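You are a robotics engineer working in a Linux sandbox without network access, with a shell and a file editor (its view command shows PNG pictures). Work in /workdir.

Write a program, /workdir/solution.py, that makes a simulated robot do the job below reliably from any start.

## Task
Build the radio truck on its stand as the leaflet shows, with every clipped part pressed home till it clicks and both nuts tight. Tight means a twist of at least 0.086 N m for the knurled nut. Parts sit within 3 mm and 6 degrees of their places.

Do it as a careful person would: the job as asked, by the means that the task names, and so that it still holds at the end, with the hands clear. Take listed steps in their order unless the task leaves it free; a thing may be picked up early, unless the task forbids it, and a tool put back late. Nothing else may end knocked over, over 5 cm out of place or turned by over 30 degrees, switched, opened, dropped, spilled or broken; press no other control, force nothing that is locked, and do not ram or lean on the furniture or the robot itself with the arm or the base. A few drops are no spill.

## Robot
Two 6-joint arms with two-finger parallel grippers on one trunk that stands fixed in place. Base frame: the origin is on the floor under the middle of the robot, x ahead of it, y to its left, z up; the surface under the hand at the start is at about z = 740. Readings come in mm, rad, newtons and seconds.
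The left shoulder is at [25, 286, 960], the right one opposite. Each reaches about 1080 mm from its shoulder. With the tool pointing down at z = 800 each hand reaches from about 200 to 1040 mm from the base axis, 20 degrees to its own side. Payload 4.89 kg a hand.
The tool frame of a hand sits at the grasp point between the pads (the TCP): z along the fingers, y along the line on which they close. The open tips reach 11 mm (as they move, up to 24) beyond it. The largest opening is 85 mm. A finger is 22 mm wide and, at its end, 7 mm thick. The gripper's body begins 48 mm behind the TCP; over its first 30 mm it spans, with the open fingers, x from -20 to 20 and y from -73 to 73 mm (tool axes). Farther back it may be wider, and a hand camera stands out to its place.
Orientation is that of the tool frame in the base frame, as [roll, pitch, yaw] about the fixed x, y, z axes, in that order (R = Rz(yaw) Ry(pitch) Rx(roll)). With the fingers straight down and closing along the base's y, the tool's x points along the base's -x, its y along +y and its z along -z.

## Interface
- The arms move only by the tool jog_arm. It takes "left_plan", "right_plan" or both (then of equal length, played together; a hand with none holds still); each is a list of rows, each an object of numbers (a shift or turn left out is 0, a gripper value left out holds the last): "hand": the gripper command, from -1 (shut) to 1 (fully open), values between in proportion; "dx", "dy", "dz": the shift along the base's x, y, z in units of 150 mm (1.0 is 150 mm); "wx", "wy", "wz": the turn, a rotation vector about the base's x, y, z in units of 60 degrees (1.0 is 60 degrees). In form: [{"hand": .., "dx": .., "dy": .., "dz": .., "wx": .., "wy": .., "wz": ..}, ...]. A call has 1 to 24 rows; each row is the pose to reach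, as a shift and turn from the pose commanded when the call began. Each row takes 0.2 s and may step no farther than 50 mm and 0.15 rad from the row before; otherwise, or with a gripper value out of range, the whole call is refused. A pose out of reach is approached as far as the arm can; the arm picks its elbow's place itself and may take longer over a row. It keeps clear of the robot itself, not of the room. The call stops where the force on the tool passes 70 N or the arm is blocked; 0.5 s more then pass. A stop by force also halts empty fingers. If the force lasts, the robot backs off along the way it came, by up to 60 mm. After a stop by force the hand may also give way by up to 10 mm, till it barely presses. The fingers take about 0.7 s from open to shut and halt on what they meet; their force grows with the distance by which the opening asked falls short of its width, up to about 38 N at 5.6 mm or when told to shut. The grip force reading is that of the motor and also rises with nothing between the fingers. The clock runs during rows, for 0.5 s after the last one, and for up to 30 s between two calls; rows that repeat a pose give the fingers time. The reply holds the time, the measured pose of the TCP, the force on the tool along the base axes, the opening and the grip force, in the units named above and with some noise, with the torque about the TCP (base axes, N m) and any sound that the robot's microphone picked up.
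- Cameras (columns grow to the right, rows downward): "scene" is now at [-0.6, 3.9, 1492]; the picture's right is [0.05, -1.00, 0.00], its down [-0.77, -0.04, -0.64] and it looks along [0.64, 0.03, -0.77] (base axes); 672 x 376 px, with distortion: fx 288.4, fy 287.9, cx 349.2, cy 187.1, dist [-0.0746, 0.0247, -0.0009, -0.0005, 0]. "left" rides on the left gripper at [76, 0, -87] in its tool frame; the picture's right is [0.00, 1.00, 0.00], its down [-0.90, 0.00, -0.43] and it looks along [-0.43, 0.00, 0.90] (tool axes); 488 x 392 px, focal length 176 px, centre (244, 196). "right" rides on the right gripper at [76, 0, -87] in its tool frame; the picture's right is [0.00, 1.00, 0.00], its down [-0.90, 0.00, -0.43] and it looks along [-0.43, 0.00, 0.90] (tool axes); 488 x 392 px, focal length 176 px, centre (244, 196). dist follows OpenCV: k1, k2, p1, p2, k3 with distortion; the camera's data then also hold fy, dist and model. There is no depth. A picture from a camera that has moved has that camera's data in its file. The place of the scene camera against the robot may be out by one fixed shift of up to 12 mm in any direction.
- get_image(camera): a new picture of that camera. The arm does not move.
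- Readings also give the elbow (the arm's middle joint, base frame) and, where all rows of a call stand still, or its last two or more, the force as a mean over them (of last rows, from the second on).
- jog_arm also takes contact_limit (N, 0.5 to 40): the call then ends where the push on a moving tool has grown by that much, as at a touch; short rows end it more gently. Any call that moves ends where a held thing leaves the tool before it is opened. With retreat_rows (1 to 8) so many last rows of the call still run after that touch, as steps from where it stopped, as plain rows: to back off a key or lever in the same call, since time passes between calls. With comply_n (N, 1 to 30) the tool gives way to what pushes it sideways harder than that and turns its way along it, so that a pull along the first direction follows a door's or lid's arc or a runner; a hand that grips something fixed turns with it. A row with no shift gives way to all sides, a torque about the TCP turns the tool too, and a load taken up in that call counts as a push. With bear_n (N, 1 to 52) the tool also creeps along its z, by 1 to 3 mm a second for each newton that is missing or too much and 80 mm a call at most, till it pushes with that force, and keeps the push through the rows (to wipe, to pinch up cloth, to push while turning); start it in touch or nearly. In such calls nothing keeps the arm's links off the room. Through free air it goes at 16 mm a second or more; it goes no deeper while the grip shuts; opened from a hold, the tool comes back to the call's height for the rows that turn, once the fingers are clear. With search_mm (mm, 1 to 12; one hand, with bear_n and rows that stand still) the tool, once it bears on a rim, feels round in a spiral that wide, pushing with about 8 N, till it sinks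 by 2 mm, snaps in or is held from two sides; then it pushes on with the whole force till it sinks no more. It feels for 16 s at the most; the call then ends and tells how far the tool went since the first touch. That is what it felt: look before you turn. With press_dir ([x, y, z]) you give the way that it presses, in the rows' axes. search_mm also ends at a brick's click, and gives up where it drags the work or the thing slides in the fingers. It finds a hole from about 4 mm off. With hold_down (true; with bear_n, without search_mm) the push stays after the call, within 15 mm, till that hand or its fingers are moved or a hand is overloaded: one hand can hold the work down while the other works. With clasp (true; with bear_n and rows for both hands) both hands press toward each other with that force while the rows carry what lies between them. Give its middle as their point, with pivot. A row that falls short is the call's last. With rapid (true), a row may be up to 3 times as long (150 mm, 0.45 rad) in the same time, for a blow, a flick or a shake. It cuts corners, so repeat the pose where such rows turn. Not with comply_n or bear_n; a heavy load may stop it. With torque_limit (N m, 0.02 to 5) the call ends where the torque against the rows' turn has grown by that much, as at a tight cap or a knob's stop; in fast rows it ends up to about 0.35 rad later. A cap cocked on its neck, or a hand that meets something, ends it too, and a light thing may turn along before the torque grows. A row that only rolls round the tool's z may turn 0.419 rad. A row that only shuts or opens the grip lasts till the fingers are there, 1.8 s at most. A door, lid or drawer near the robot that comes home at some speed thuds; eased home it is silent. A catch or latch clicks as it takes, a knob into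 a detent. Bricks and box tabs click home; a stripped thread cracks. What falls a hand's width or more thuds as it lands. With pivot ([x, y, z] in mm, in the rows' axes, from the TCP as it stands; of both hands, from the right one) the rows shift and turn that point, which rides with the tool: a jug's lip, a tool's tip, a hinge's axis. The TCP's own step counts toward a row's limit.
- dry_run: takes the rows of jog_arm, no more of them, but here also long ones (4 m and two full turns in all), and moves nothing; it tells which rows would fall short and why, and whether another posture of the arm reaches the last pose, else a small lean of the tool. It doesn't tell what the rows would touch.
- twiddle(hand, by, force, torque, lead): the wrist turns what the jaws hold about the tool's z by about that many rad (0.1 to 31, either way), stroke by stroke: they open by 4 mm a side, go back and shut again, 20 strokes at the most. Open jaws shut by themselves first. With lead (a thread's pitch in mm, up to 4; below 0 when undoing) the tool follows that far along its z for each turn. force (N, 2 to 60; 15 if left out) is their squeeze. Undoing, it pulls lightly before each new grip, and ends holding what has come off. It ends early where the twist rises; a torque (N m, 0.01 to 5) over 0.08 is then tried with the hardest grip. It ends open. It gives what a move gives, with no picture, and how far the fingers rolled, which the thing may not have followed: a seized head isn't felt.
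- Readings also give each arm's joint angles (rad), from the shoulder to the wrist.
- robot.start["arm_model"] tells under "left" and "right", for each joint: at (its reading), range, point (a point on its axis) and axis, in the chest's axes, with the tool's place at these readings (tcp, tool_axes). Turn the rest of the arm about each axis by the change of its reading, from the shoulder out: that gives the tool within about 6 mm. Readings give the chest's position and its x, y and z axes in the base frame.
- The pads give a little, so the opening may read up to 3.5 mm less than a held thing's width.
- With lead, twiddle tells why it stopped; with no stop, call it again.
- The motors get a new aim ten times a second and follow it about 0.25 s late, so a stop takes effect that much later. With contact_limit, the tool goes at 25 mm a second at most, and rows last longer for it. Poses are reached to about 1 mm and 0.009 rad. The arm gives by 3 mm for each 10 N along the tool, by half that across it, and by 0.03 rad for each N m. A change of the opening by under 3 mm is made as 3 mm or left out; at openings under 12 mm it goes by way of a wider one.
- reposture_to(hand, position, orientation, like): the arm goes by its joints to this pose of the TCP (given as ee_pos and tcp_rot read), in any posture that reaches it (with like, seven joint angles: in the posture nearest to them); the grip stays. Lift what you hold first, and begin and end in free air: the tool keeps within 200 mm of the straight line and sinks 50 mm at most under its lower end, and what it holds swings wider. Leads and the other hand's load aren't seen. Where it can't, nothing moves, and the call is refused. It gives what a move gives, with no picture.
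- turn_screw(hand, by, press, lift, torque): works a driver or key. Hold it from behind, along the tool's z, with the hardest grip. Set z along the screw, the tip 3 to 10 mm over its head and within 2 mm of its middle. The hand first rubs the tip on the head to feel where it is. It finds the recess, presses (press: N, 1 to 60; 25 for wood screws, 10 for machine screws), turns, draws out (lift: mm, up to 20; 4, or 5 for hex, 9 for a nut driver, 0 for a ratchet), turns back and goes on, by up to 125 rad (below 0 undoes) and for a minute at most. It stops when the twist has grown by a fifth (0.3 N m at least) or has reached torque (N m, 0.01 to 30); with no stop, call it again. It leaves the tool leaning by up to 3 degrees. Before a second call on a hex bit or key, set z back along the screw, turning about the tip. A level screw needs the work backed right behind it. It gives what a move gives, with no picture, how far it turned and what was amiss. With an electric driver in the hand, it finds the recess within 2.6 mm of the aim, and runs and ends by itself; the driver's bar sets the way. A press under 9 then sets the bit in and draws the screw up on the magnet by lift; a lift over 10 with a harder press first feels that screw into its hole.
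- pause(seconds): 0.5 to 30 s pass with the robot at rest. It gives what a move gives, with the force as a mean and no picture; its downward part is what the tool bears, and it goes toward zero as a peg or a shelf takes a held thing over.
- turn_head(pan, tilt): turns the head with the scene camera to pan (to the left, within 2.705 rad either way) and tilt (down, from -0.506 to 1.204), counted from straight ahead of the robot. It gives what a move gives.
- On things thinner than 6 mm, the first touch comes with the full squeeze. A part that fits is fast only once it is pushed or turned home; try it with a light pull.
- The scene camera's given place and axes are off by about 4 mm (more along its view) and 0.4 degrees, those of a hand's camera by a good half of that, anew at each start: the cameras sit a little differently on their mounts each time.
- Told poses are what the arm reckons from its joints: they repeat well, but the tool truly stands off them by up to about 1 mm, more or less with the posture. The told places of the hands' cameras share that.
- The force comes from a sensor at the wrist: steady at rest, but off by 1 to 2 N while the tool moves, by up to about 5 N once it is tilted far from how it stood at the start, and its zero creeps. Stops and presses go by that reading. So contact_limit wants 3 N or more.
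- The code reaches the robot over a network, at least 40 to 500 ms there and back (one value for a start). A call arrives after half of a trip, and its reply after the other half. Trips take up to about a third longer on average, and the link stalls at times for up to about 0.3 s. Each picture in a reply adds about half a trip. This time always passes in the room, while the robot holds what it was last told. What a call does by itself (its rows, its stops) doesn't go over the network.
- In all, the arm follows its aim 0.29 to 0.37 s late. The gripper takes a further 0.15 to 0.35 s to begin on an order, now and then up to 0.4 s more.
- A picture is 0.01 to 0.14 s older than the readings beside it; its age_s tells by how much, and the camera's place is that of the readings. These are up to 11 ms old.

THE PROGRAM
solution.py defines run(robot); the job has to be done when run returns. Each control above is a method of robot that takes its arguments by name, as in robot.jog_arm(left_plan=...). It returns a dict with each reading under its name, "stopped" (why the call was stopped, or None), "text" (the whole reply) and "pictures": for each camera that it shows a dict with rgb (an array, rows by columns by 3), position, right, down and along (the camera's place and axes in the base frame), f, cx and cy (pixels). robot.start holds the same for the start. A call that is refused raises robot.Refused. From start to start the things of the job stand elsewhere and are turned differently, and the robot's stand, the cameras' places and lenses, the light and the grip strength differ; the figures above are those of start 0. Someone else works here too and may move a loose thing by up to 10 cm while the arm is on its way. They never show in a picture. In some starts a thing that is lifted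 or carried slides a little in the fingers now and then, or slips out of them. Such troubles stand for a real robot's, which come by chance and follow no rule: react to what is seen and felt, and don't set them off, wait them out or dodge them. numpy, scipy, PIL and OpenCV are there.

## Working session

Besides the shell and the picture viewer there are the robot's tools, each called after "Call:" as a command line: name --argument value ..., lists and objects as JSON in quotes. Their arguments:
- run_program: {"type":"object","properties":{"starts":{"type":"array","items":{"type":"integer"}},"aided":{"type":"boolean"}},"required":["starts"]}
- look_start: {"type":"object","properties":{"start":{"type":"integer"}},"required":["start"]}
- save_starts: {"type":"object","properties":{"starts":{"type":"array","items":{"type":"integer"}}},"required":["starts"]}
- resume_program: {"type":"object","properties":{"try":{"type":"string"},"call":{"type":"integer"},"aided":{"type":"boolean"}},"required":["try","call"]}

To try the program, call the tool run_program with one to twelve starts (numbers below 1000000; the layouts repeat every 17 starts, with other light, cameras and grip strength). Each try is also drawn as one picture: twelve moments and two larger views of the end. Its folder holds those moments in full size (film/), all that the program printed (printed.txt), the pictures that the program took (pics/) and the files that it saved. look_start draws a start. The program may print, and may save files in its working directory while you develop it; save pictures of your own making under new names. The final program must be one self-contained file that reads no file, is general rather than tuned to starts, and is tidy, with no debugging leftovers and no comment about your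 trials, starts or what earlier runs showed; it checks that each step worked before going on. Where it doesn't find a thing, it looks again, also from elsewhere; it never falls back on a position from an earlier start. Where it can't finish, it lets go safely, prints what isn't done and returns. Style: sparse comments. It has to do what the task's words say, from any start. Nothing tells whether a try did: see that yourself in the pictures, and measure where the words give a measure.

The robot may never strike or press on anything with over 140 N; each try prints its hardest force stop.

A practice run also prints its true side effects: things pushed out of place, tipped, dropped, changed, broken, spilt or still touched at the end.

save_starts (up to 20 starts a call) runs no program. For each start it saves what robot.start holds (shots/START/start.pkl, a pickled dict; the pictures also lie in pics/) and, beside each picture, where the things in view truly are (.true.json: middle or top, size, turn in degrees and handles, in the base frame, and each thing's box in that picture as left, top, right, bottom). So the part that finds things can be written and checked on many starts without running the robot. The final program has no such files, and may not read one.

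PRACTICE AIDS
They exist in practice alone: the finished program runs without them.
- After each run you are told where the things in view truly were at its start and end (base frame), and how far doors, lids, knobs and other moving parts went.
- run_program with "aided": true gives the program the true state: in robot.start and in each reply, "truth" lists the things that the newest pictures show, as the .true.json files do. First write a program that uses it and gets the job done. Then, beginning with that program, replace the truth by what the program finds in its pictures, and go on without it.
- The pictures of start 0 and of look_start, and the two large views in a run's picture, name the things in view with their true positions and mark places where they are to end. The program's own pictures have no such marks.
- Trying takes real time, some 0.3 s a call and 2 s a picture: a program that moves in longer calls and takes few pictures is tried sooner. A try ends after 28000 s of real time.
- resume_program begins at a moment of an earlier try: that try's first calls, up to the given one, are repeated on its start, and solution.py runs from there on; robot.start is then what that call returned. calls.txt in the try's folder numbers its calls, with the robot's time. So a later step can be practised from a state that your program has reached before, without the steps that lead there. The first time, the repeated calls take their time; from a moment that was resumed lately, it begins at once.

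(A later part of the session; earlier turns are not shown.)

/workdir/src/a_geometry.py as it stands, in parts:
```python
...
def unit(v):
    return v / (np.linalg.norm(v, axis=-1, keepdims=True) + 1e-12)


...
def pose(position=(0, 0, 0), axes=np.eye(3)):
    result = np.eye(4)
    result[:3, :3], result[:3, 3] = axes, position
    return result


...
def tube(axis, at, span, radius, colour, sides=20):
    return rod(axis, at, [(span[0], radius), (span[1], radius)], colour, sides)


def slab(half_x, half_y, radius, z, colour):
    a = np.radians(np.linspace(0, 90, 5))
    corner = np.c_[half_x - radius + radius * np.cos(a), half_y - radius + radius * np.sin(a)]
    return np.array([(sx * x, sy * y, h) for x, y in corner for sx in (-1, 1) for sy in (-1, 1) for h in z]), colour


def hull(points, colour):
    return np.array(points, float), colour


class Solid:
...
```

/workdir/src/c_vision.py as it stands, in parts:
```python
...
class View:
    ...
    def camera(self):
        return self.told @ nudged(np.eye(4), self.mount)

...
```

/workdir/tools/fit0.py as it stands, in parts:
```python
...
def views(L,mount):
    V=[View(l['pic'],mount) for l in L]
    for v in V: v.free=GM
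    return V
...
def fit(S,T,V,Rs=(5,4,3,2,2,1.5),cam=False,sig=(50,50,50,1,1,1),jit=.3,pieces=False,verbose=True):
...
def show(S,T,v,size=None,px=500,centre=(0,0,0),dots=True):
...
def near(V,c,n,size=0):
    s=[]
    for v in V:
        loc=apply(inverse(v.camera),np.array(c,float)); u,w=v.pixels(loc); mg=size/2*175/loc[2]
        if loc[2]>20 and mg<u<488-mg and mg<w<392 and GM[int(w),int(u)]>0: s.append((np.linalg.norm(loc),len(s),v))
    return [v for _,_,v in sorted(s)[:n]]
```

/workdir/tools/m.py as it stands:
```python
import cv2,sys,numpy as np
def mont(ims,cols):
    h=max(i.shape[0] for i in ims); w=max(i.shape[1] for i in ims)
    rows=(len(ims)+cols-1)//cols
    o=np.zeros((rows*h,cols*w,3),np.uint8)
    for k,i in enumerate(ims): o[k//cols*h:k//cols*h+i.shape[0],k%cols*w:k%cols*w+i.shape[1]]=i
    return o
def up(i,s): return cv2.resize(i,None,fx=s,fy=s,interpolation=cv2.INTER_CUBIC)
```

View /workdir/v/a.png

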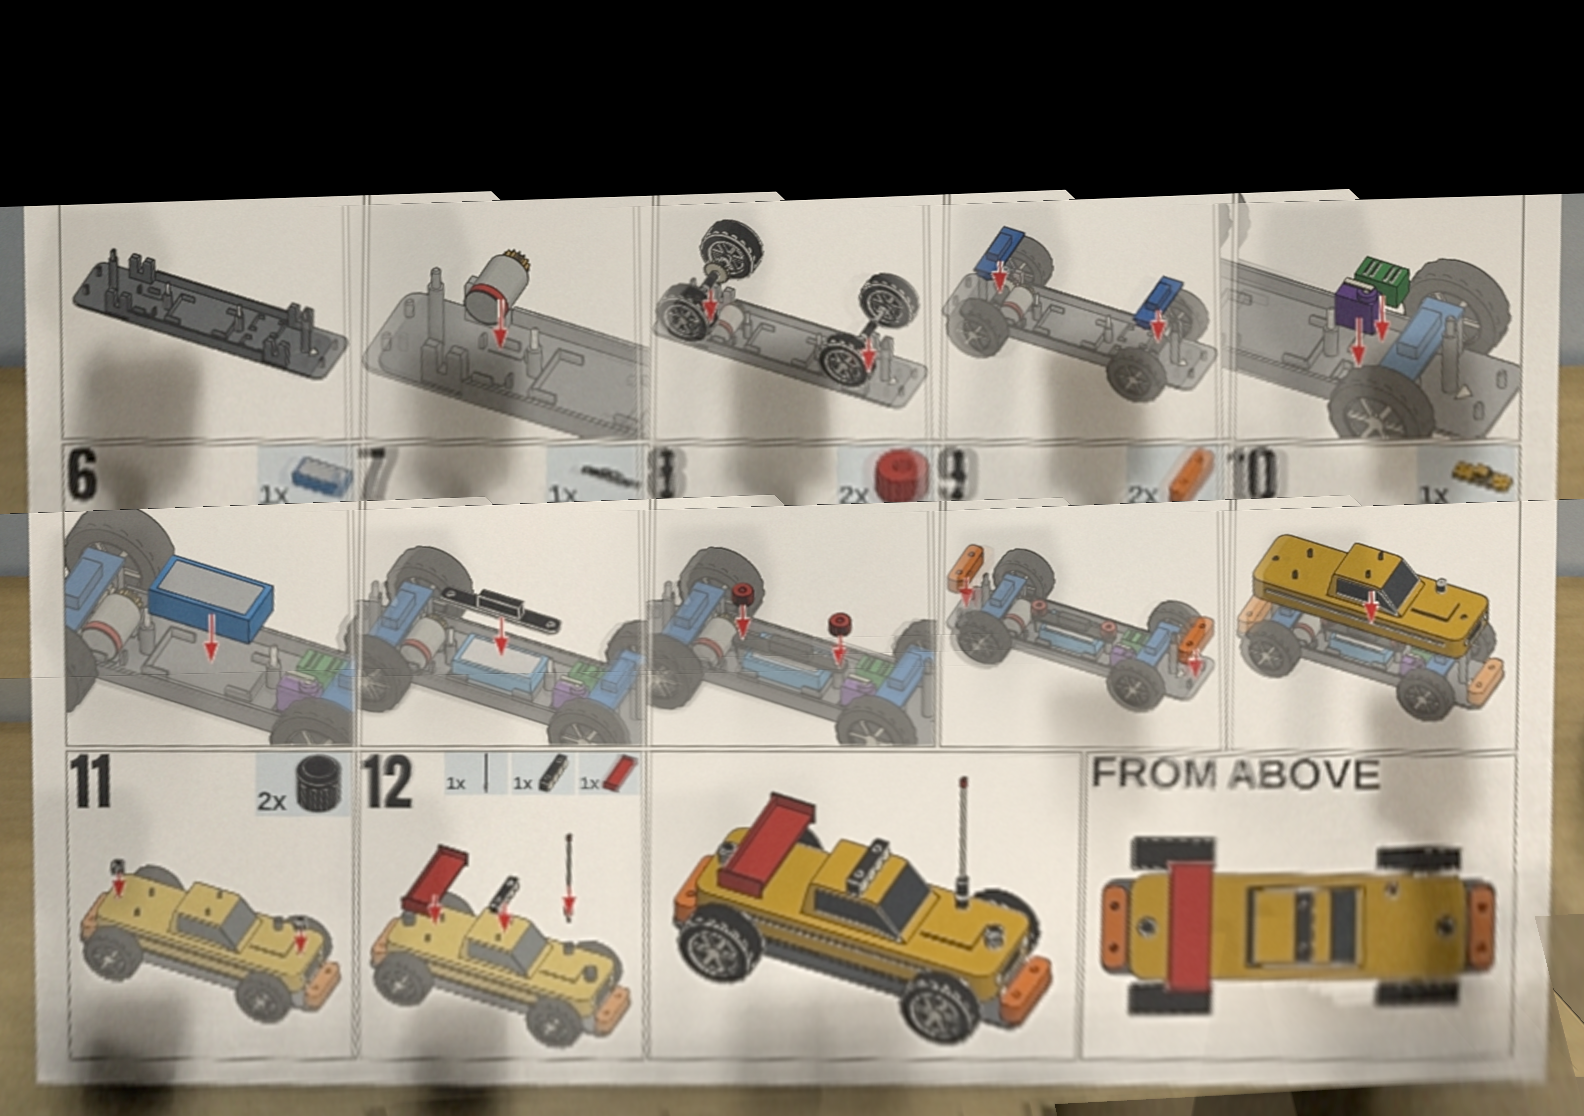

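```bash
cd /workdir; cat > tools/d7.py <<'E'
exec(open('/workdir/tools/fit0.py').read())
L=pickle.load(open('/workdir/runs/007_start0/log.pkl','rb'))
ML=np.array([0.43,0.11,3.04, 2.83e-3,-1.06e-3,-6.08e-3]); MR=np.array([0.78,0.93,-3.4, 5.73e-3,3.67e-3,-1.24e-3])
VL=views(L[:57],ML); VR=views(L[57:79],MR)
def P6(p,yaw=0,pitch=0,roll=0): return pose(p,Rotation.from_euler('xyz',[roll,pitch,yaw],True).as_matrix())
def spread(V,c,n,size,far=1.7):
    W=near(V,c,100,size); d=np.array([v.camera[:3,3]-c for v in W]); r=np.linalg.norm(d,axis=1); k=r<r[0]*far; W=[w for w,a in zip(W,k) if a]; d=unit(d[k])
    s=[0]
    while len(s)<min(n,len(W)): s.append(int((d@d[s].T).max(1).argmin()))
    return [W[i] for i in s]
def sheet(S,T,W,name='a',cols=4,px=380,dots=True,**k):
    cv2.imwrite(f'/workdir/v/{name}.png',mont([show(S,T,v,px=px,dots=dots,**k) for v in W],cols))
E
cat > /tmp/l.py <<'E'
exec(open('/workdir/tools/d7.py').read())
S=SOLIDS['geared axle']; T=P6((643,257,783.5),-7)
W=spread(VL,T[:3,3],12,100)
T,_=fit(S,T,W,pieces=True)
sheet(S,T,W[:6],cols=3,px=520,size=150)
E
python /tmp/l.py
```

```text
pos [643.21 257.25 783.88] eul [ 0.06 -2.6  -6.62] res 0.562 mount [ 0.43  0.11  3.04  2.83 -1.06 -6.08] jit [0.28 0.24 0.3 ]
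0 [-2.9+0.3 2.9-0.1] [-35.0+0.1 35.0+0.0] [-2.9+0.3 2.9-0.6] 69
1 [-4.8+0.2 4.8-0.1] [-12.0+0.2 12.0+0.0] [-4.8+0.3 4.8-0.4] 126
2 [-29.2-0.1 29.2+0.1] [-64.0+0.1 -39.0-0.3] [-29.2-0.5 29.2+0.2] 379
3 [-4.3+0.1 4.3-0.0] [-39.0+0.1 -34.5-0.0] [-4.3+0.1 4.3+0.2] 29
4 [-29.2-0.1 29.2+0.1] [39.0+0.4 64.0-0.1] [-29.2-0.4 29.2+0.1] 338
5 [-4.3+0.2 4.3-0.2] [34.5-0.3 39.0+0.0] [-4.3+0.2 4.3+0.0] 22
6 [-12.8-0.0 12.8+0.1] [15.0-0.1 21.0+0.1] [-12.8+0.0 12.8-0.3] 121
```

View /workdir/v/a.png

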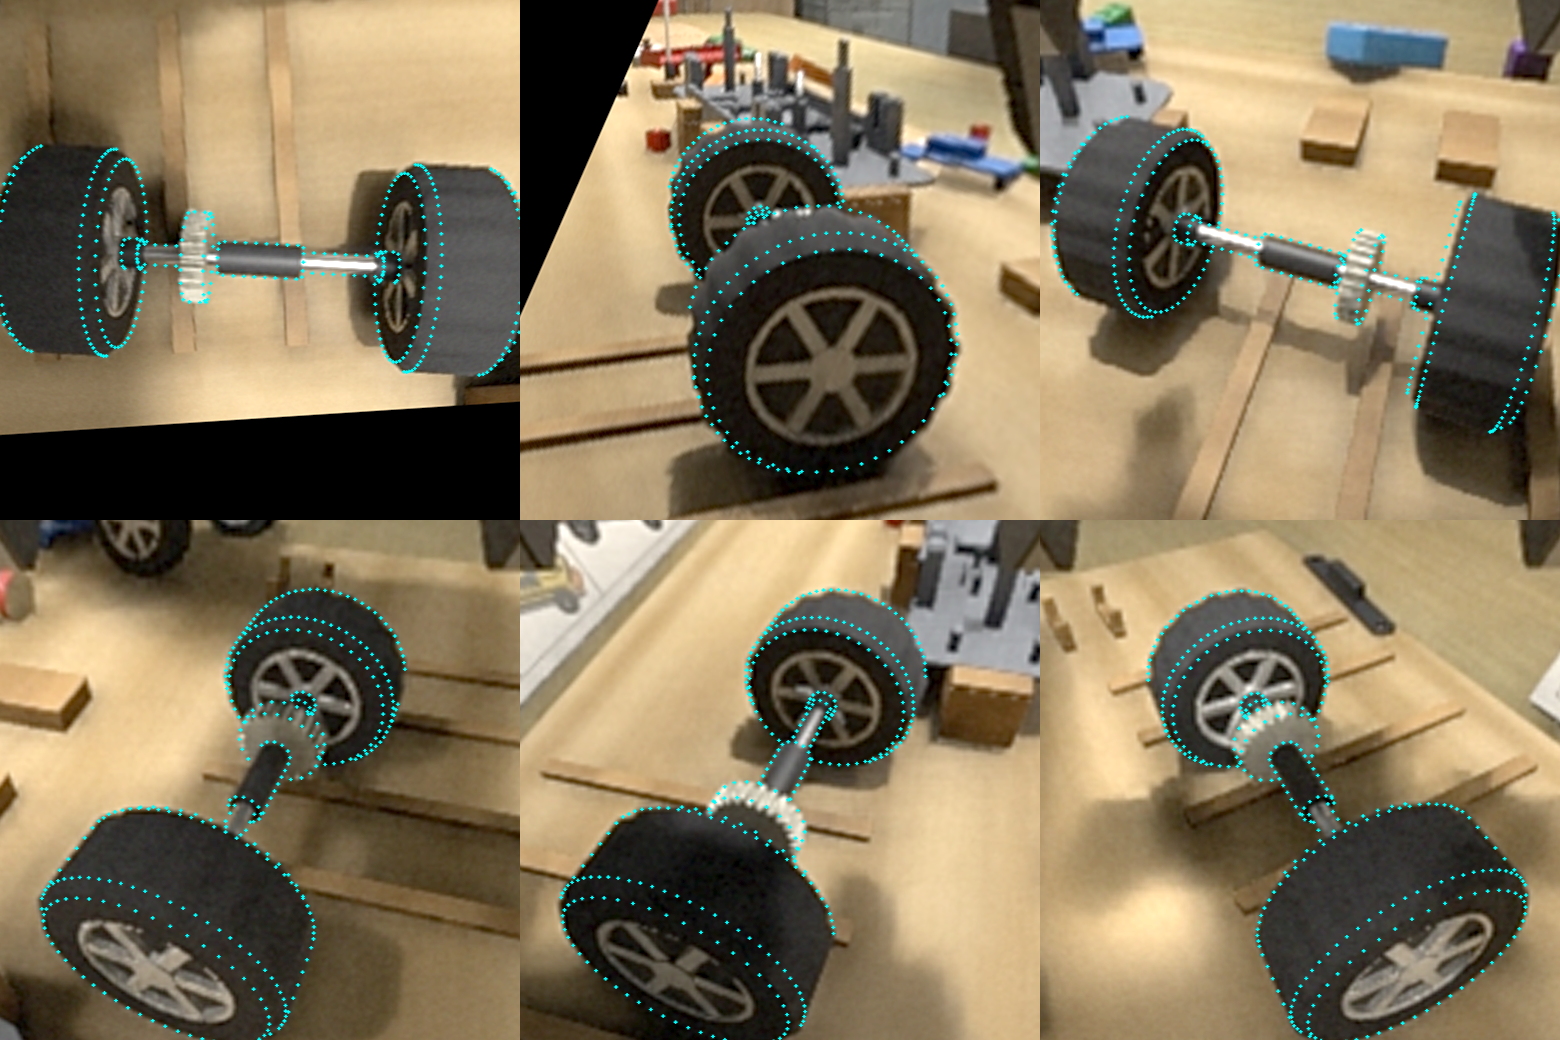

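```bash
cd /workdir; cat > /tmp/l.py <<'E'
exec(open('/workdir/tools/d7.py').read())
S=SOLIDS['geared axle']
ims=[]
for c,size in (((472,368,766),60),((499,95,766),85),((467,470,759),85)):
    T=P6(c); W=spread(VL,T[:3,3],5,size*.7,far=2)
    ims+=[show(S,T,v,px=320,size=size,dots=False) for v in (W+W)[:5]]
cv2.imwrite('v/a.png',mont(ims,5))
ims=[]
for c,size in (((427,333,755),48),((429,75,748),42),((450,255,762),80),((750,391,760),110)):
    T=P6(c); W=spread(VL,T[:3,3],5,size*.7,far=2)
    ims+=[show(S,T,v,px=320,size=size,dots=False) for v in (W+W)[:5]]
cv2.imwrite('v/b.png',mont(ims,5))
E
python /tmp/l.py
```

```text
(no output)
```

View /workdir/v/a.png

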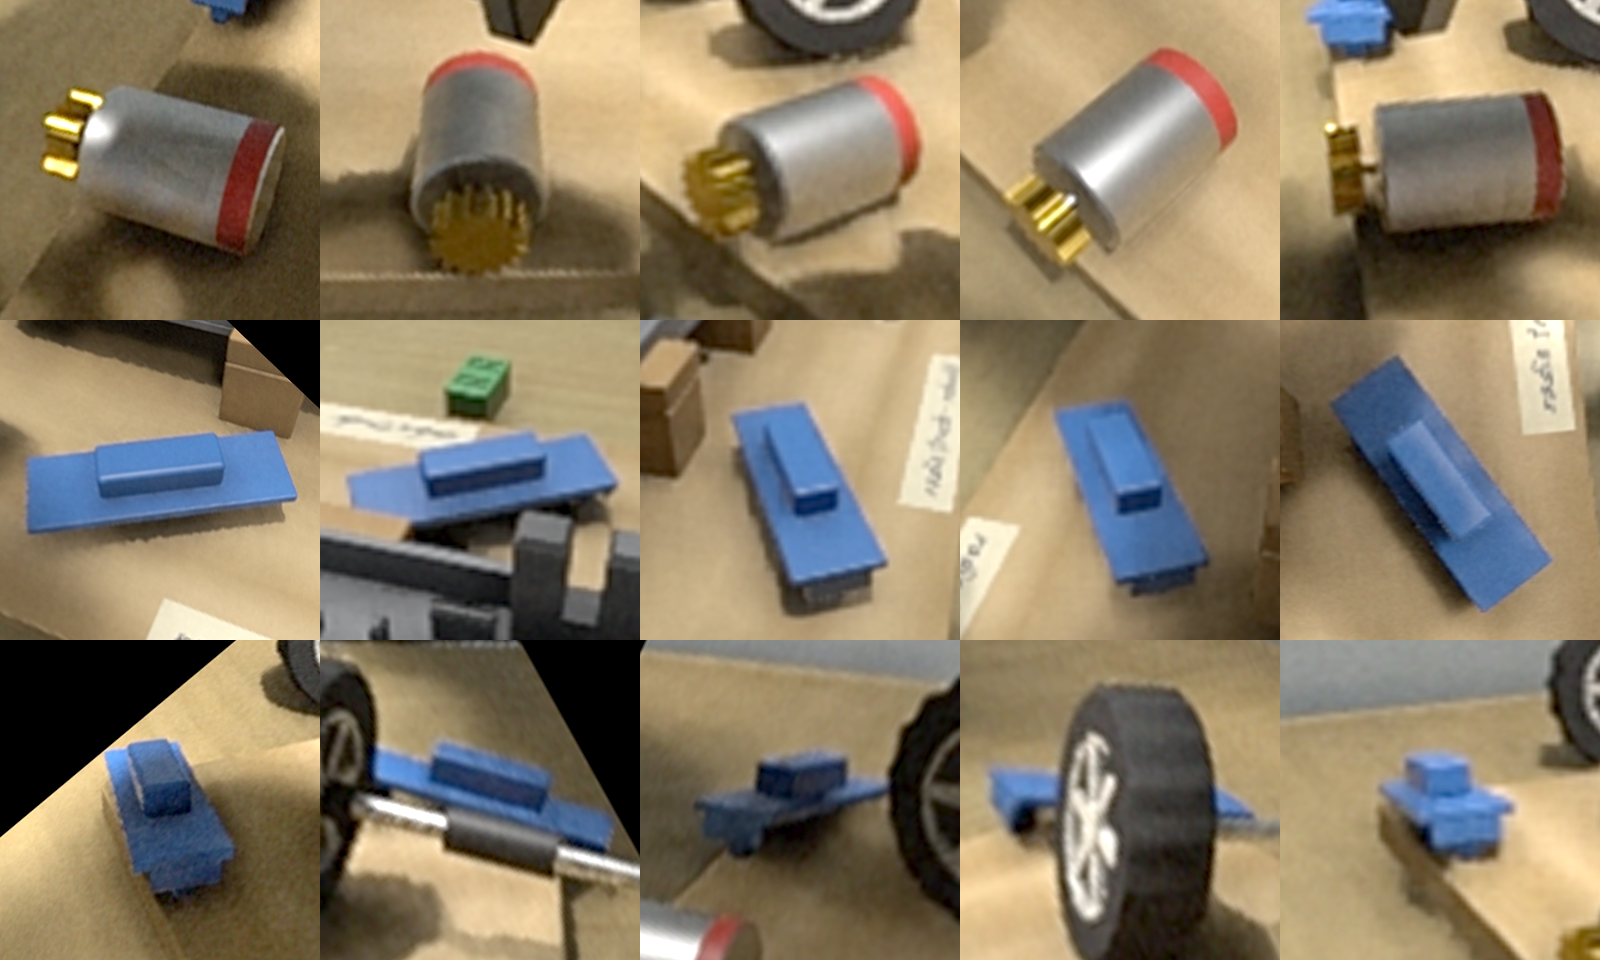

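View /workdir/v/b.png

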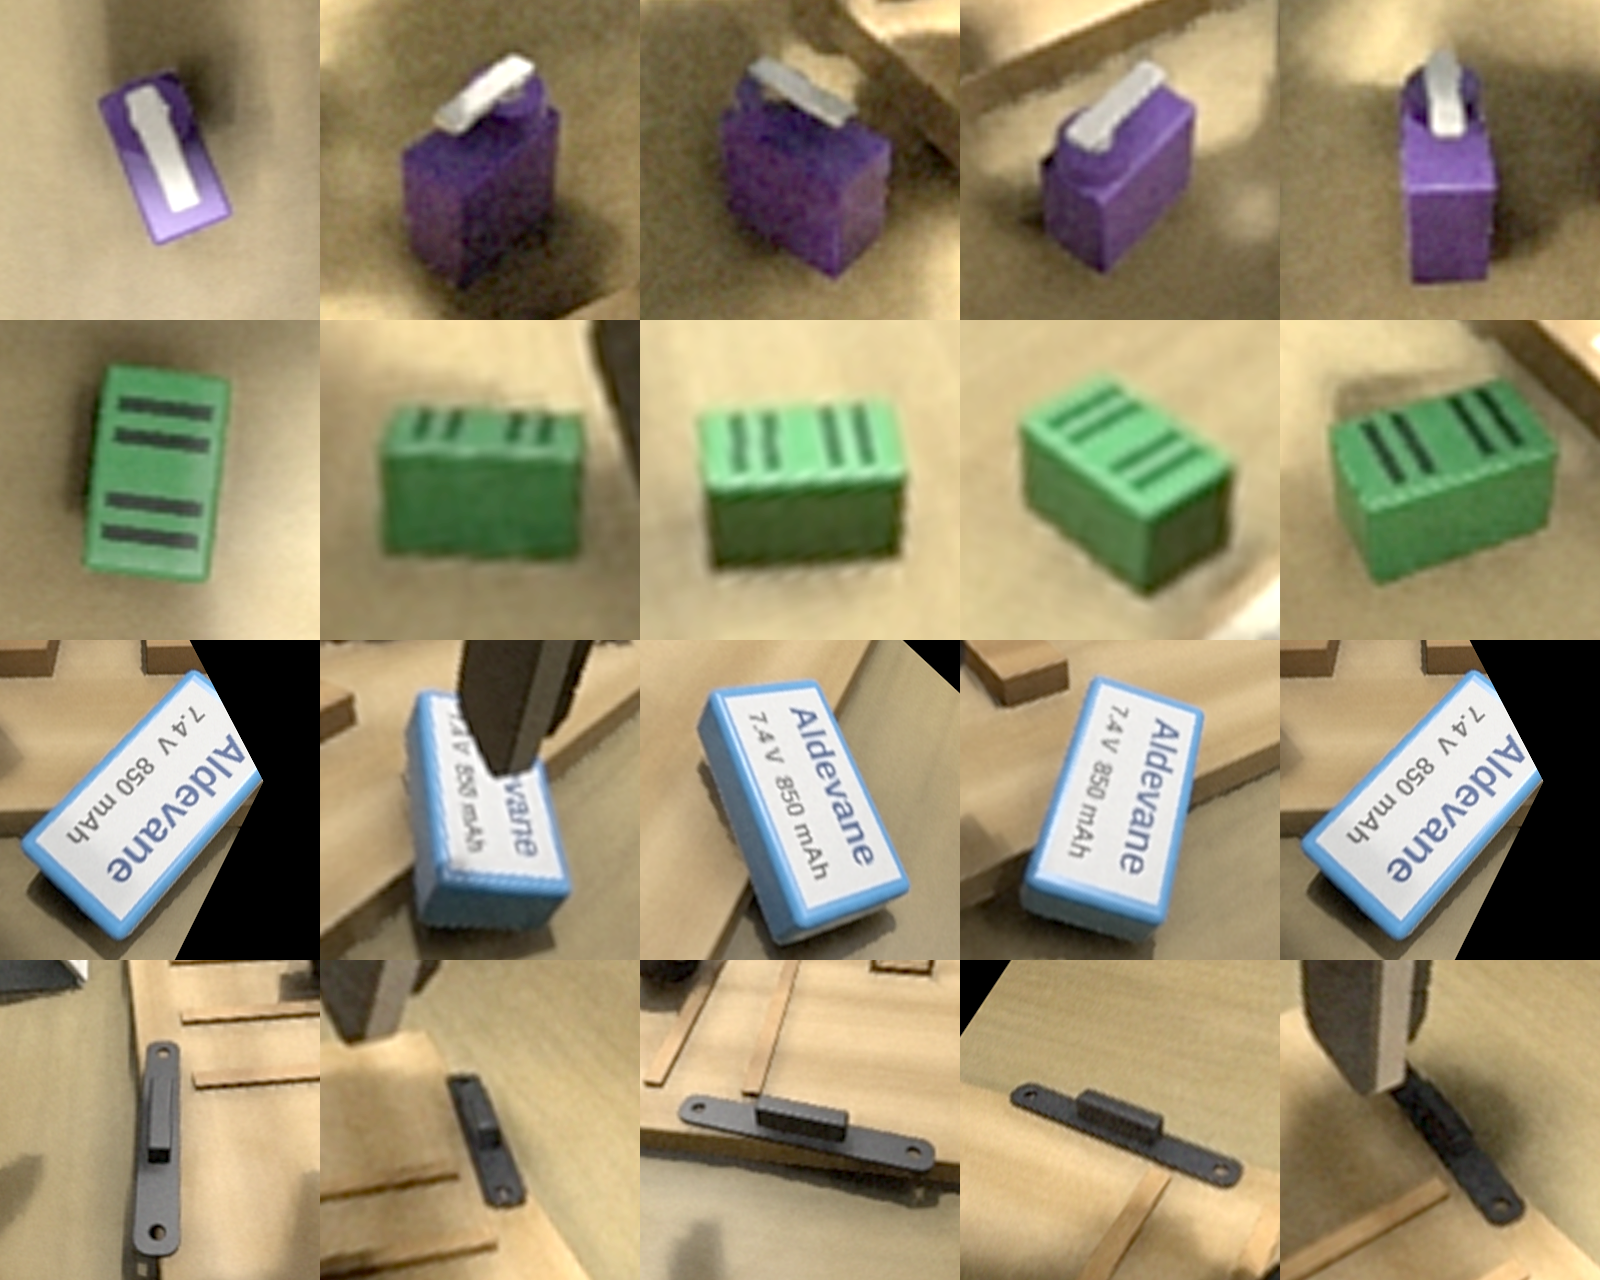

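```bash
cd /workdir; cat > /tmp/l.py <<'E'
exec(open('/workdir/tools/d7.py').read())
S=SOLIDS['geared axle']
for t in L[70]['truth']['things'] if isinstance(L[70]['truth'],dict) else L[70]['truth']: print(t['name'],t['centre'],t['yaw'],t['tilt'])
for t in L[75]['truth']: print(t['name'],t['centre'],t['yaw'],t['tilt'])
ims=[]
for c,size in (((783,-307,780),260),):
    T=P6(c); W=spread(VR,T[:3,3],6,size*.5,far=2)
    ims+=[show(S,T,v,px=530,size=size,dots=False) for v in (W+W)[:6]]
cv2.imwrite('v/a.png',mont(ims,3))
E
python /tmp/l.py
```

```text
geared axle [643.0, 257.0, 784.0] -7.0 0
plain axle [546.0, 477.0, 778.0] -17.0 8
battery pack [450.0, 255.0, 762.0] 134.0 24
battery strap [750.0, 391.0, 760.0] -97.0 0
truck body [783.0, -307.0, 780.0] -119.0 8
truck motor [472.0, 368.0, 766.0] 88.0 0
axle keeper [499.0, 95.0, 766.0] 31.0 0
axle keeper [467.0, 470.0, 759.0] 171.0 14
steering servo [427.0, 333.0, 755.0] 109.0 0
receiver [429.0, 75.0, 748.0] 174.0 0
knurled nut [353.0, -26.0, 746.0] 68.0 0
bumper [559.0, -204.0, 762.0] 159.0 0
bumper [449.0, -282.0, 760.0] -71.0 26
post stopper [640.0, -230.0, 761.0] 103.0 0
post stopper [495.0, -32.0, 761.0] 117.0 0
spoiler [567.0, -285.0, 771.0] 113.0 0
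geared axle [643.0, 257.0, 784.0] -7.0 0
plain axle [546.0, 477.0, 778.0] -17.0 8
battery pack [450.0, 255.0, 762.0] 134.0 24
battery strap [750.0, 391.0, 760.0] -97.0 0
truck body [783.0, -307.0, 780.0] -119.0 8
truck motor [472.0, 368.0, 766.0] 88.0 0
axle keeper [499.0, 95.0, 766.0] 31.0 0
axle keeper [467.0, 470.0, 759.0] 171.0 14
steering servo [427.0, 333.0, 755.0] 109.0 0
receiver [429.0, 75.0, 748.0] 174.0 0
knurled nut [353.0, -26.0, 746.0] 68.0 0
knurled nut [639.0, -17.0, 760.0] 81.0 0
bumper [559.0, -204.0, 762.0] 159.0 0
bumper [449.0, -282.0, 760.0] -71.0 26
post stopper [640.0, -230.0, 761.0] 103.0 0
post stopper [495.0, -32.0, 761.0] 117.0 0
```

View /workdir/v/a.png

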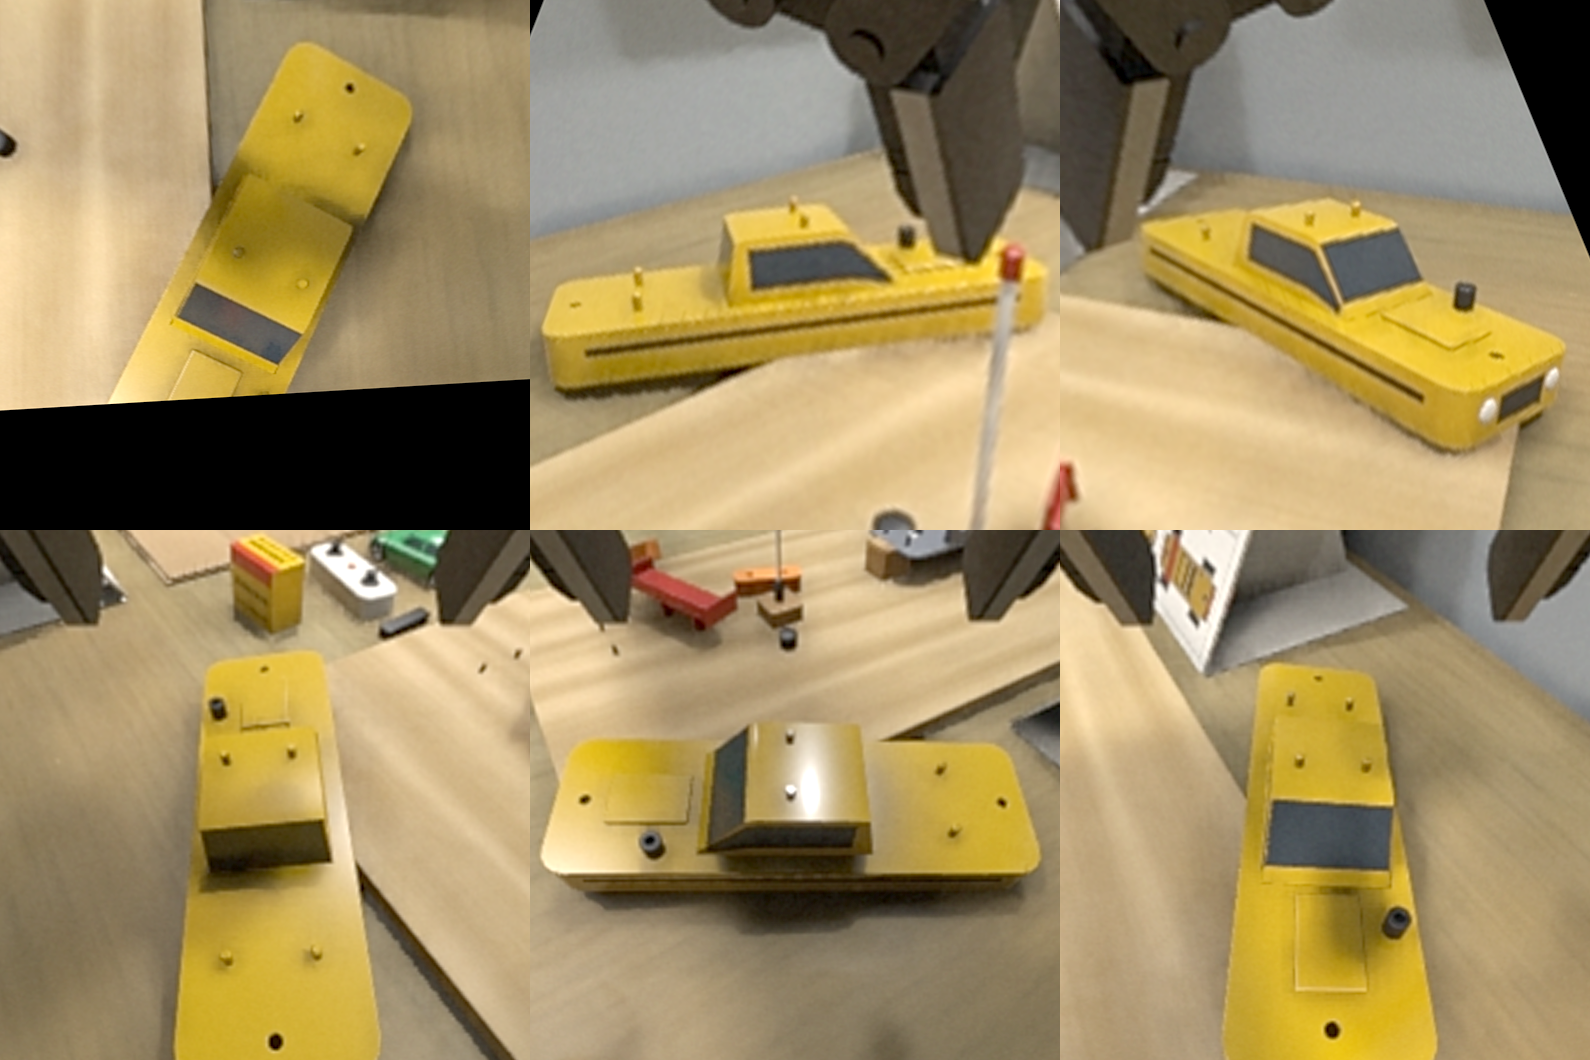

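```bash
cd /workdir; cat > /tmp/l.py <<'E'
exec(open('/workdir/tools/d7.py').read())
S=SOLIDS['geared axle']
ims=[]
for c,size,V in (((567,-285,771),115,VR),((559,-204,762),75,VR),((579,-430,746),65,VR),((640,-230,761),36,VR),((353,-26,746),36,VL)):
    T=P6(c); W=spread(V,T[:3,3],6,size*.7,far=2)
    ims+=[show(S,T,v,px=265,size=size,dots=False) for v in (W+W+W)[:6]]
cv2.imwrite('v/a.png',mont(ims,6))
E
python /tmp/l.py
```

```text
(no output)
```

View /workdir/v/a.png

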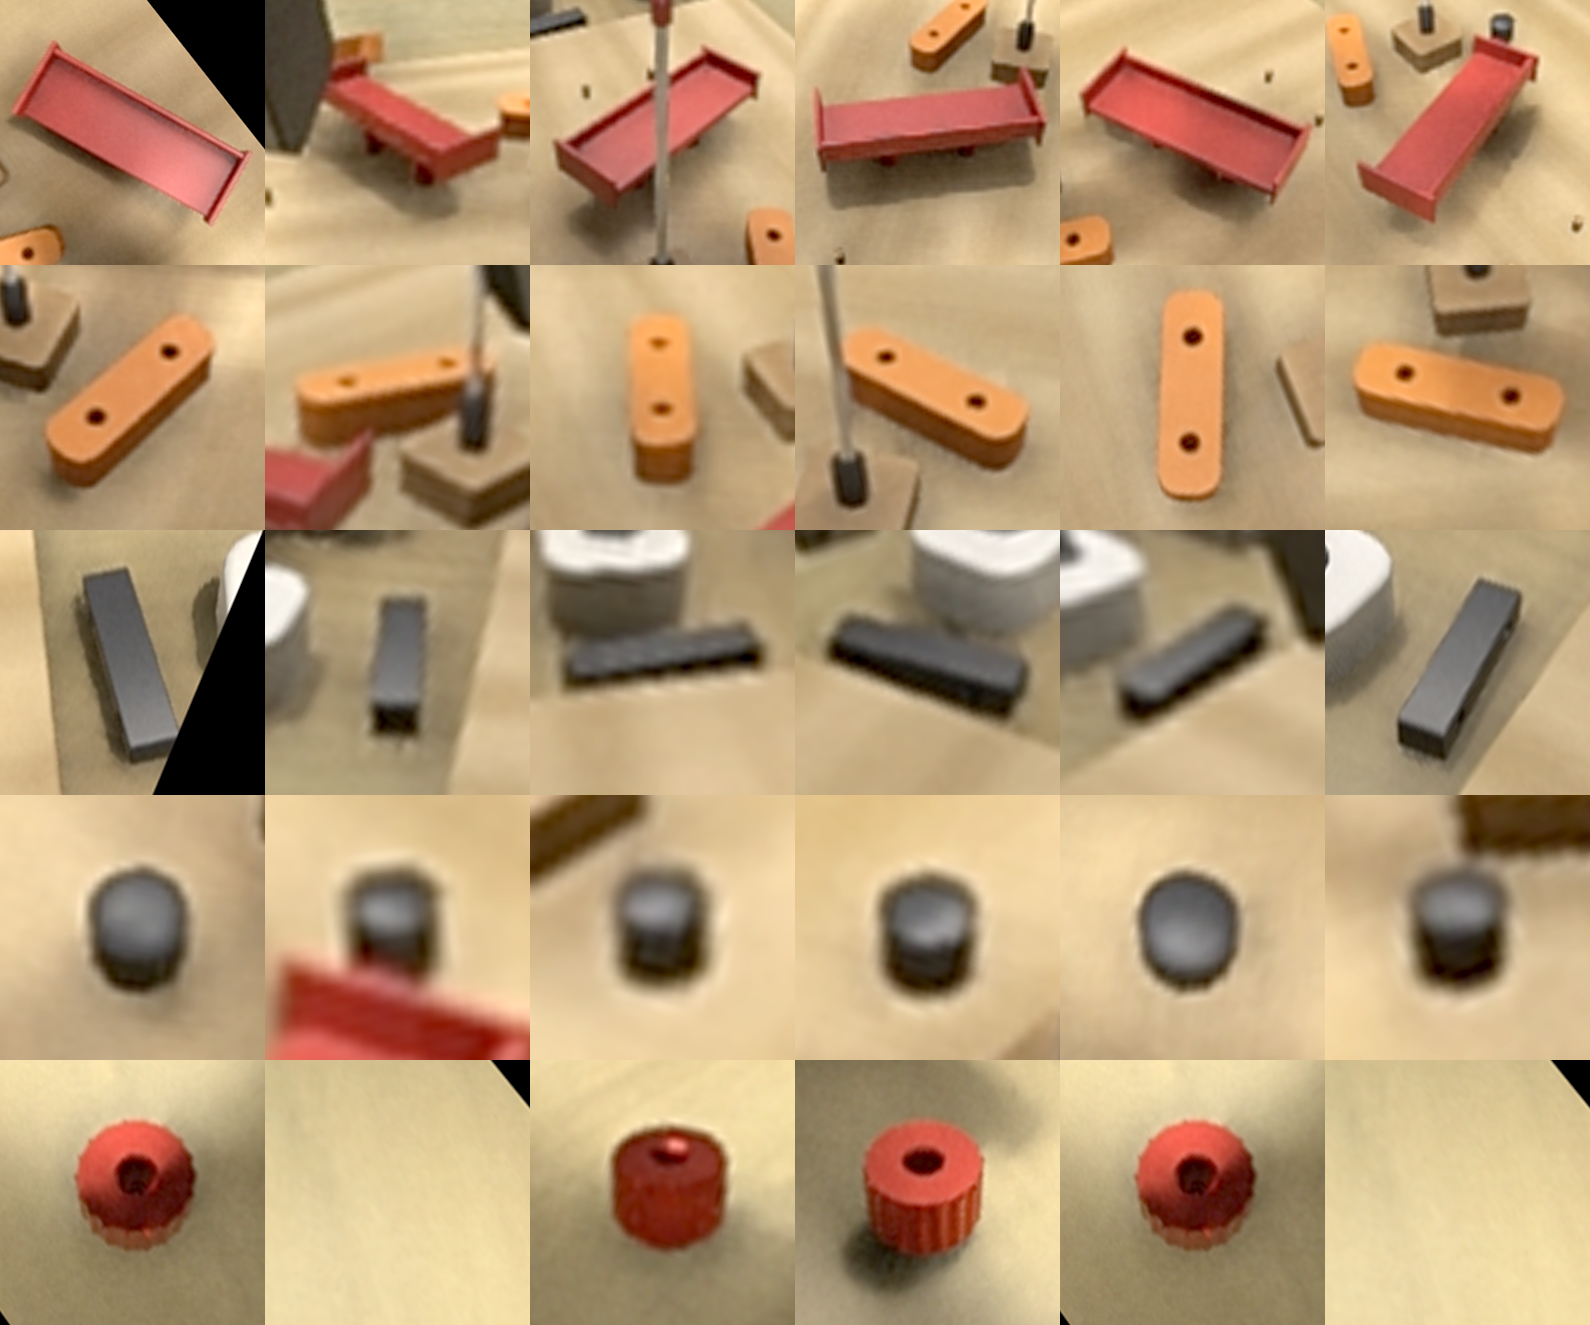

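```bash
cd /workdir; cat > src/b_models.py <<'E'


# ---------------------------------------------------------------- the kit; x to the truck's front, y to its left

BOTH = (-1, 1)
THIN = 0.15


def sided(span, side):
    return side * span[0], side * span[1]


def post(x, y, profile, colour=GREY):
    return rod('z', (x, y), profile, colour, 12)


def spot(x, y, z, radius, colour):
    return tube('z', (x, y), (z - THIN, z + THIN), radius, colour, 12)


def chassis_pieces():
    pieces = [slab(138, 34, 10, (-2.6, 0), GREY), hull([(x, y, z) for x, y in ((110, -7), (110, 7), (118.5, 0)) for z in (0, THIN)], WHITE)]
    for side in BOTH:
        pieces.append(box((-76, 73), sided((31.4, 34), side), (0, 10.6), GREY))
        for x in (-88, 85):
            pieces.append(box((x - 3.3, x + 3.3), sided((24, 34), side), (0, 11.4), GREY))
            pieces += [hull([(x + end * (7.65 + a * (4.35 - cut)), side * (29 + b * (5 - cut)), z)
                             for a in BOTH for b in BOTH for z, cut in ((0, 0), (25.5, 0), (27.5, 1.1))], GREY) for end in BOTH]
        pieces += [post(129 * end, 15 * side, [(0, 2.3), (9, 2.3)]) for end in BOTH]
    for x in (-106, 104):
        pieces += [post(x, 0, [(0, 4), (42, 4)]), post(x, 0, [(42, 2.5), (53, 2.5)])]
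    for x in (-47, 31):
        pieces += [post(x, 0, [(0, 4), (18, 4)]), post(x, 0, [(18, 1.8), (33, 1.8)], ANY)]
    return pieces


def axle_pieces(outer, geared):
    pieces = [tube('y', (0, 0), (-35, 35), 2.8, ANY, 12), tube('y', (0, 0), (-12, 12), 4.8, BLACK, 12)]
    for side in BOTH:
        pieces += [rod('y', (0, 0), [(side * 39.3, 27), (side * 42, 29.6), (side * (outer - 3), 29.6), (side * outer, 27)], BLACK, 24),
                   tube('y', (0, 0), sided((39.1, outer + THIN), side), 18, ANY),
                   tube('y', (0, 0), sided((34.4, 39), side), 4.3, BLACK, 12)]
    if geared:
        pieces.append(tube('y', (0, 0), (15, 21), 13, WHITE))
    return pieces


def motor_pieces():
    return [rod('y', (0, 0), [(-15.5, 12), (9.5, 12), (11, 10.5)], GREY), tube('y', (0, 0), (-20.5, -15.5), 12, RED),
            tube('y', (0, 0), (-21, -20.5), 11.5, ANY), tube('y', (0, 0), (11, 15), 1.2, ANY, 8), tube('y', (0, 0), (15, 21), 8.5, YELLOW)]


def keeper_pieces():
    pieces = [box(11.5, 34.5, (0, 2.5), BLUE), box(5, 16, (2.5, 11.5), BLUE)]
    for side in BOTH:
        pieces += [box(7, sided((32, 34.5), side), (-7, 0), BLUE), box(3, sided((24, 32), side), (-11.5, 0), BLUE)]
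    return pieces


def servo_pieces():
    return [box(11.5, 6, (-15, 7), PURPLE), tube('z', (5.5, 0), (7, 11), 5.5, PURPLE), tube('z', (5.5, 0), (11, 13), 2.3, WHITE, 12),
            box((-8, 9), 2, (13, 14.7), WHITE)]


def receiver_pieces():
    return [box(13, 8, 8, GREEN)] + [box((x - 1, x + 1), 5.5, (8, 8 + THIN), BLACK) for x in (-8, -4, 4, 8)]


def battery_pieces():
    return [box(31, 16, 9, BLUE), box(27.5, 13, (9, 9 + THIN), WHITE)]


def strap_pieces():
    return [slab(46, 7, 5, (0, 3), BLACK), box(16, 3.5, (3, 13), BLACK)] + [spot(39 * side, 0, z, 2.5, ANY) for side in BOTH for z in (0, 3)]


def nut_pieces():
    return [tube('z', (0, 0), (-6.3, 6.3), 7.8, RED)] + [spot(0, 0, 6.3 * side, 2.7, ANY) for side in BOTH]


def bumper_pieces():
    return [slab(8.5, 29, 6, (-8, 8), ORANGE)] + [spot(0, 15 * side, 8 * end, 2.6, BLACK) for side in BOTH for end in BOTH]


def body_pieces():
    cab = [(x, side * y, z) for side in BOTH for x, y, z in ((-32, 30, 0), (42, 30, 0), (-29, 27, 26), (18, 27, 26))]
    pieces = [slab(117, 38, 14, (-26, 0), YELLOW), hull(cab, YELLOW)]
    return pieces


SOLIDS = {
    'chassis': Solid(chassis_pieces(), 3),
    'geared axle': Solid(axle_pieces(64, True), 3),
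    'plain axle': Solid(axle_pieces(58, False), 3),
    'motor': Solid(motor_pieces()), 'keeper': Solid(keeper_pieces()), 'servo': Solid(servo_pieces()), 'receiver': Solid(receiver_pieces()),
    'battery': Solid(battery_pieces()), 'strap': Solid(strap_pieces()), 'nut': Solid(nut_pieces()), 'bumper': Solid(bumper_pieces()),
    'body': Solid(body_pieces(), 3),
}
E
cat > /tmp/l.py <<'E'
exec(open('/workdir/tools/d7.py').read())
ims=[]
for name,T,size,V in (('motor',P6((472,368,766),88),60,VL),('keeper',P6((499,95,766),31),85,VL),('servo',P6((427,333,755),109),48,VL),('receiver',P6((429,75,748),174),42,VL),('strap',P6((750,391,754),-97),110,VL)):
    S=SOLIDS[name]; W=spread(V,T[:3,3],10,size*.7,far=2); print(name,len(W))
    T,_=fit(S,T,W,pieces=True,Rs=(3,3,2,2,2,1.5))
    ims+=[show(S,T,v,px=265,size=size) for v in (W+W+W)[:6]]
cv2.imwrite('v/a.png',mont(ims,6))
E
python /tmp/l.py
```

```text
motor 7
pos [471.66 368.33 765.32] eul [ 0.42 -0.6  88.67] res 0.418 mount [ 0.43  0.11  3.04  2.83 -1.06 -6.08] jit [0.08 0.04 0.11]
0 [-11.9-0.1 11.9+0.0] [-15.5-0.1 11.0+0.1] [-11.9+0.0 11.9-0.0] 238
1 [-11.9-0.0 11.9-0.1] [-20.5+0.1 -15.5-0.1] [-11.9-0.1 11.9+0.1] 155
2 [-11.4+0.5 11.4+0.1] [-21.0-0.1 -20.5+0.0] [-11.4-0.1 11.4-0.2] 7
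3 [-1.1+0.1 1.1+0.0] [11.0+0.0 15.0+0.0] [-1.1+0.1 1.1-0.0] 9
4 [-8.4+0.1 8.4-0.1] [15.0-0.1 21.0-0.1] [-8.4+0.2 8.4-0.1] 51
keeper 10
pos [499.36  95.39 764.39] eul [-0.02 -0.01 30.75] res 0.438 mount [ 0.43  0.11  3.04  2.83 -1.06 -6.08] jit [0.08 0.18 0.08]
0 [-11.5+0.0 11.5-0.0] [-34.5+0.0 34.5-0.1] [0.0+0.1 2.5-0.1] 534
1 [-5.0-0.3 5.0+0.3] [-16.0+0.2 16.0-0.2] [2.5+0.5 11.5-0.2] 178
2 [-7.0-0.3 7.0+0.4] [-34.5+0.2 -32.0-0.2] [-7.0+0.5 0.0+0.1] 11
3 [-3.0+0.2 3.0+0.2] [-32.0+0.1 -24.0+0.0] [-11.5+0.2 0.0+0.0] 2
4 [-7.0-0.0 7.0-0.0] [32.0-0.2 34.5+0.0] [-7.0+0.4 0.0-0.0] 11
5 [-3.0+0.2 3.0+0.0] [24.0+0.2 32.0-0.0] [-11.5+0.3 0.0+0.0] 2
servo 7
pos [427.7  333.25 754.16] eul [ -0.77  -1.09 109.98] res 0.5 mount [ 0.43  0.11  3.04  2.83 -1.06 -6.08] jit [0.14 0.09 0.04]
0 [-11.5+0.0 11.5-0.3] [-6.0+0.0 6.0-0.0] [-15.0+0.3 7.0-0.2] 106
1 [0.1+0.1 10.9+0.1] [-5.4-0.1 5.4-0.2] [7.0+0.0 11.0+0.0] 21
2 [3.3-0.0 7.7-0.0] [-2.2-0.0 2.2+0.0] [11.0+0.0 13.0+0.0] 6
3 [-8.0+0.0 9.0+0.1] [-2.0-0.1 2.0+0.1] [13.0+0.5 14.7-0.3] 123
receiver 10
pos [429.48  75.47 747.09] eul [ -1.59   0.3  173.61] res 0.341 mount [ 0.43  0.11  3.04  2.83 -1.06 -6.08] jit [0.16 0.09 0.07]
0 [-13.0+0.1 13.0-0.1] [-8.0+0.1 8.0-0.1] [-8.0+0.9 8.0-0.1] 409
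1 [-9.0+0.1 -7.0-0.1] [-5.5-0.4 5.5+0.2] [8.0+0.1 8.1+0.1] 70
2 [-5.0+0.1 -3.0-0.0] [-5.5-0.3 5.5+0.2] [8.0+0.1 8.1+0.2] 70
3 [3.0+0.1 5.0-0.1] [-5.5-0.4 5.5+0.2] [8.0+0.0 8.1+0.1] 73
4 [7.0+0.1 9.0-0.0] [-5.5-0.3 5.5+0.2] [8.0+0.1 8.1+0.2] 68
strap 10
pos [750.16 391.22 752.98] eul [  0.45  -0.03 -97.3 ] res 0.418 mount [ 0.43  0.11  3.04  2.83 -1.06 -6.08] jit [0.13 0.09 0.1 ]
0 [-46.0-0.1 46.0-0.1] [-7.0+0.0 7.0-0.0] [0.0+0.5 3.0-0.2] 503
1 [-16.0+0.2 16.0-0.3] [-3.5+0.0 3.5+0.1] [3.0+0.7 13.0-0.3] 173
2 [-41.4+0.0 -36.6+0.0] [-2.4+0.0 2.4+0.0] [-0.2+0.0 0.2+0.0] 0
3 [-41.4-0.1 -36.6-0.0] [-2.4-0.2 2.4-0.0] [2.8-0.1 3.2-0.2] 32
4 [36.6+0.0 41.4+0.0] [-2.4+0.0 2.4+0.0] [-0.2+0.0 0.2+0.0] 0
5 [36.6+0.1 41.4-0.1] [-2.4-0.1 2.4-0.1] [2.8+0.0 3.2-0.2] 16
```

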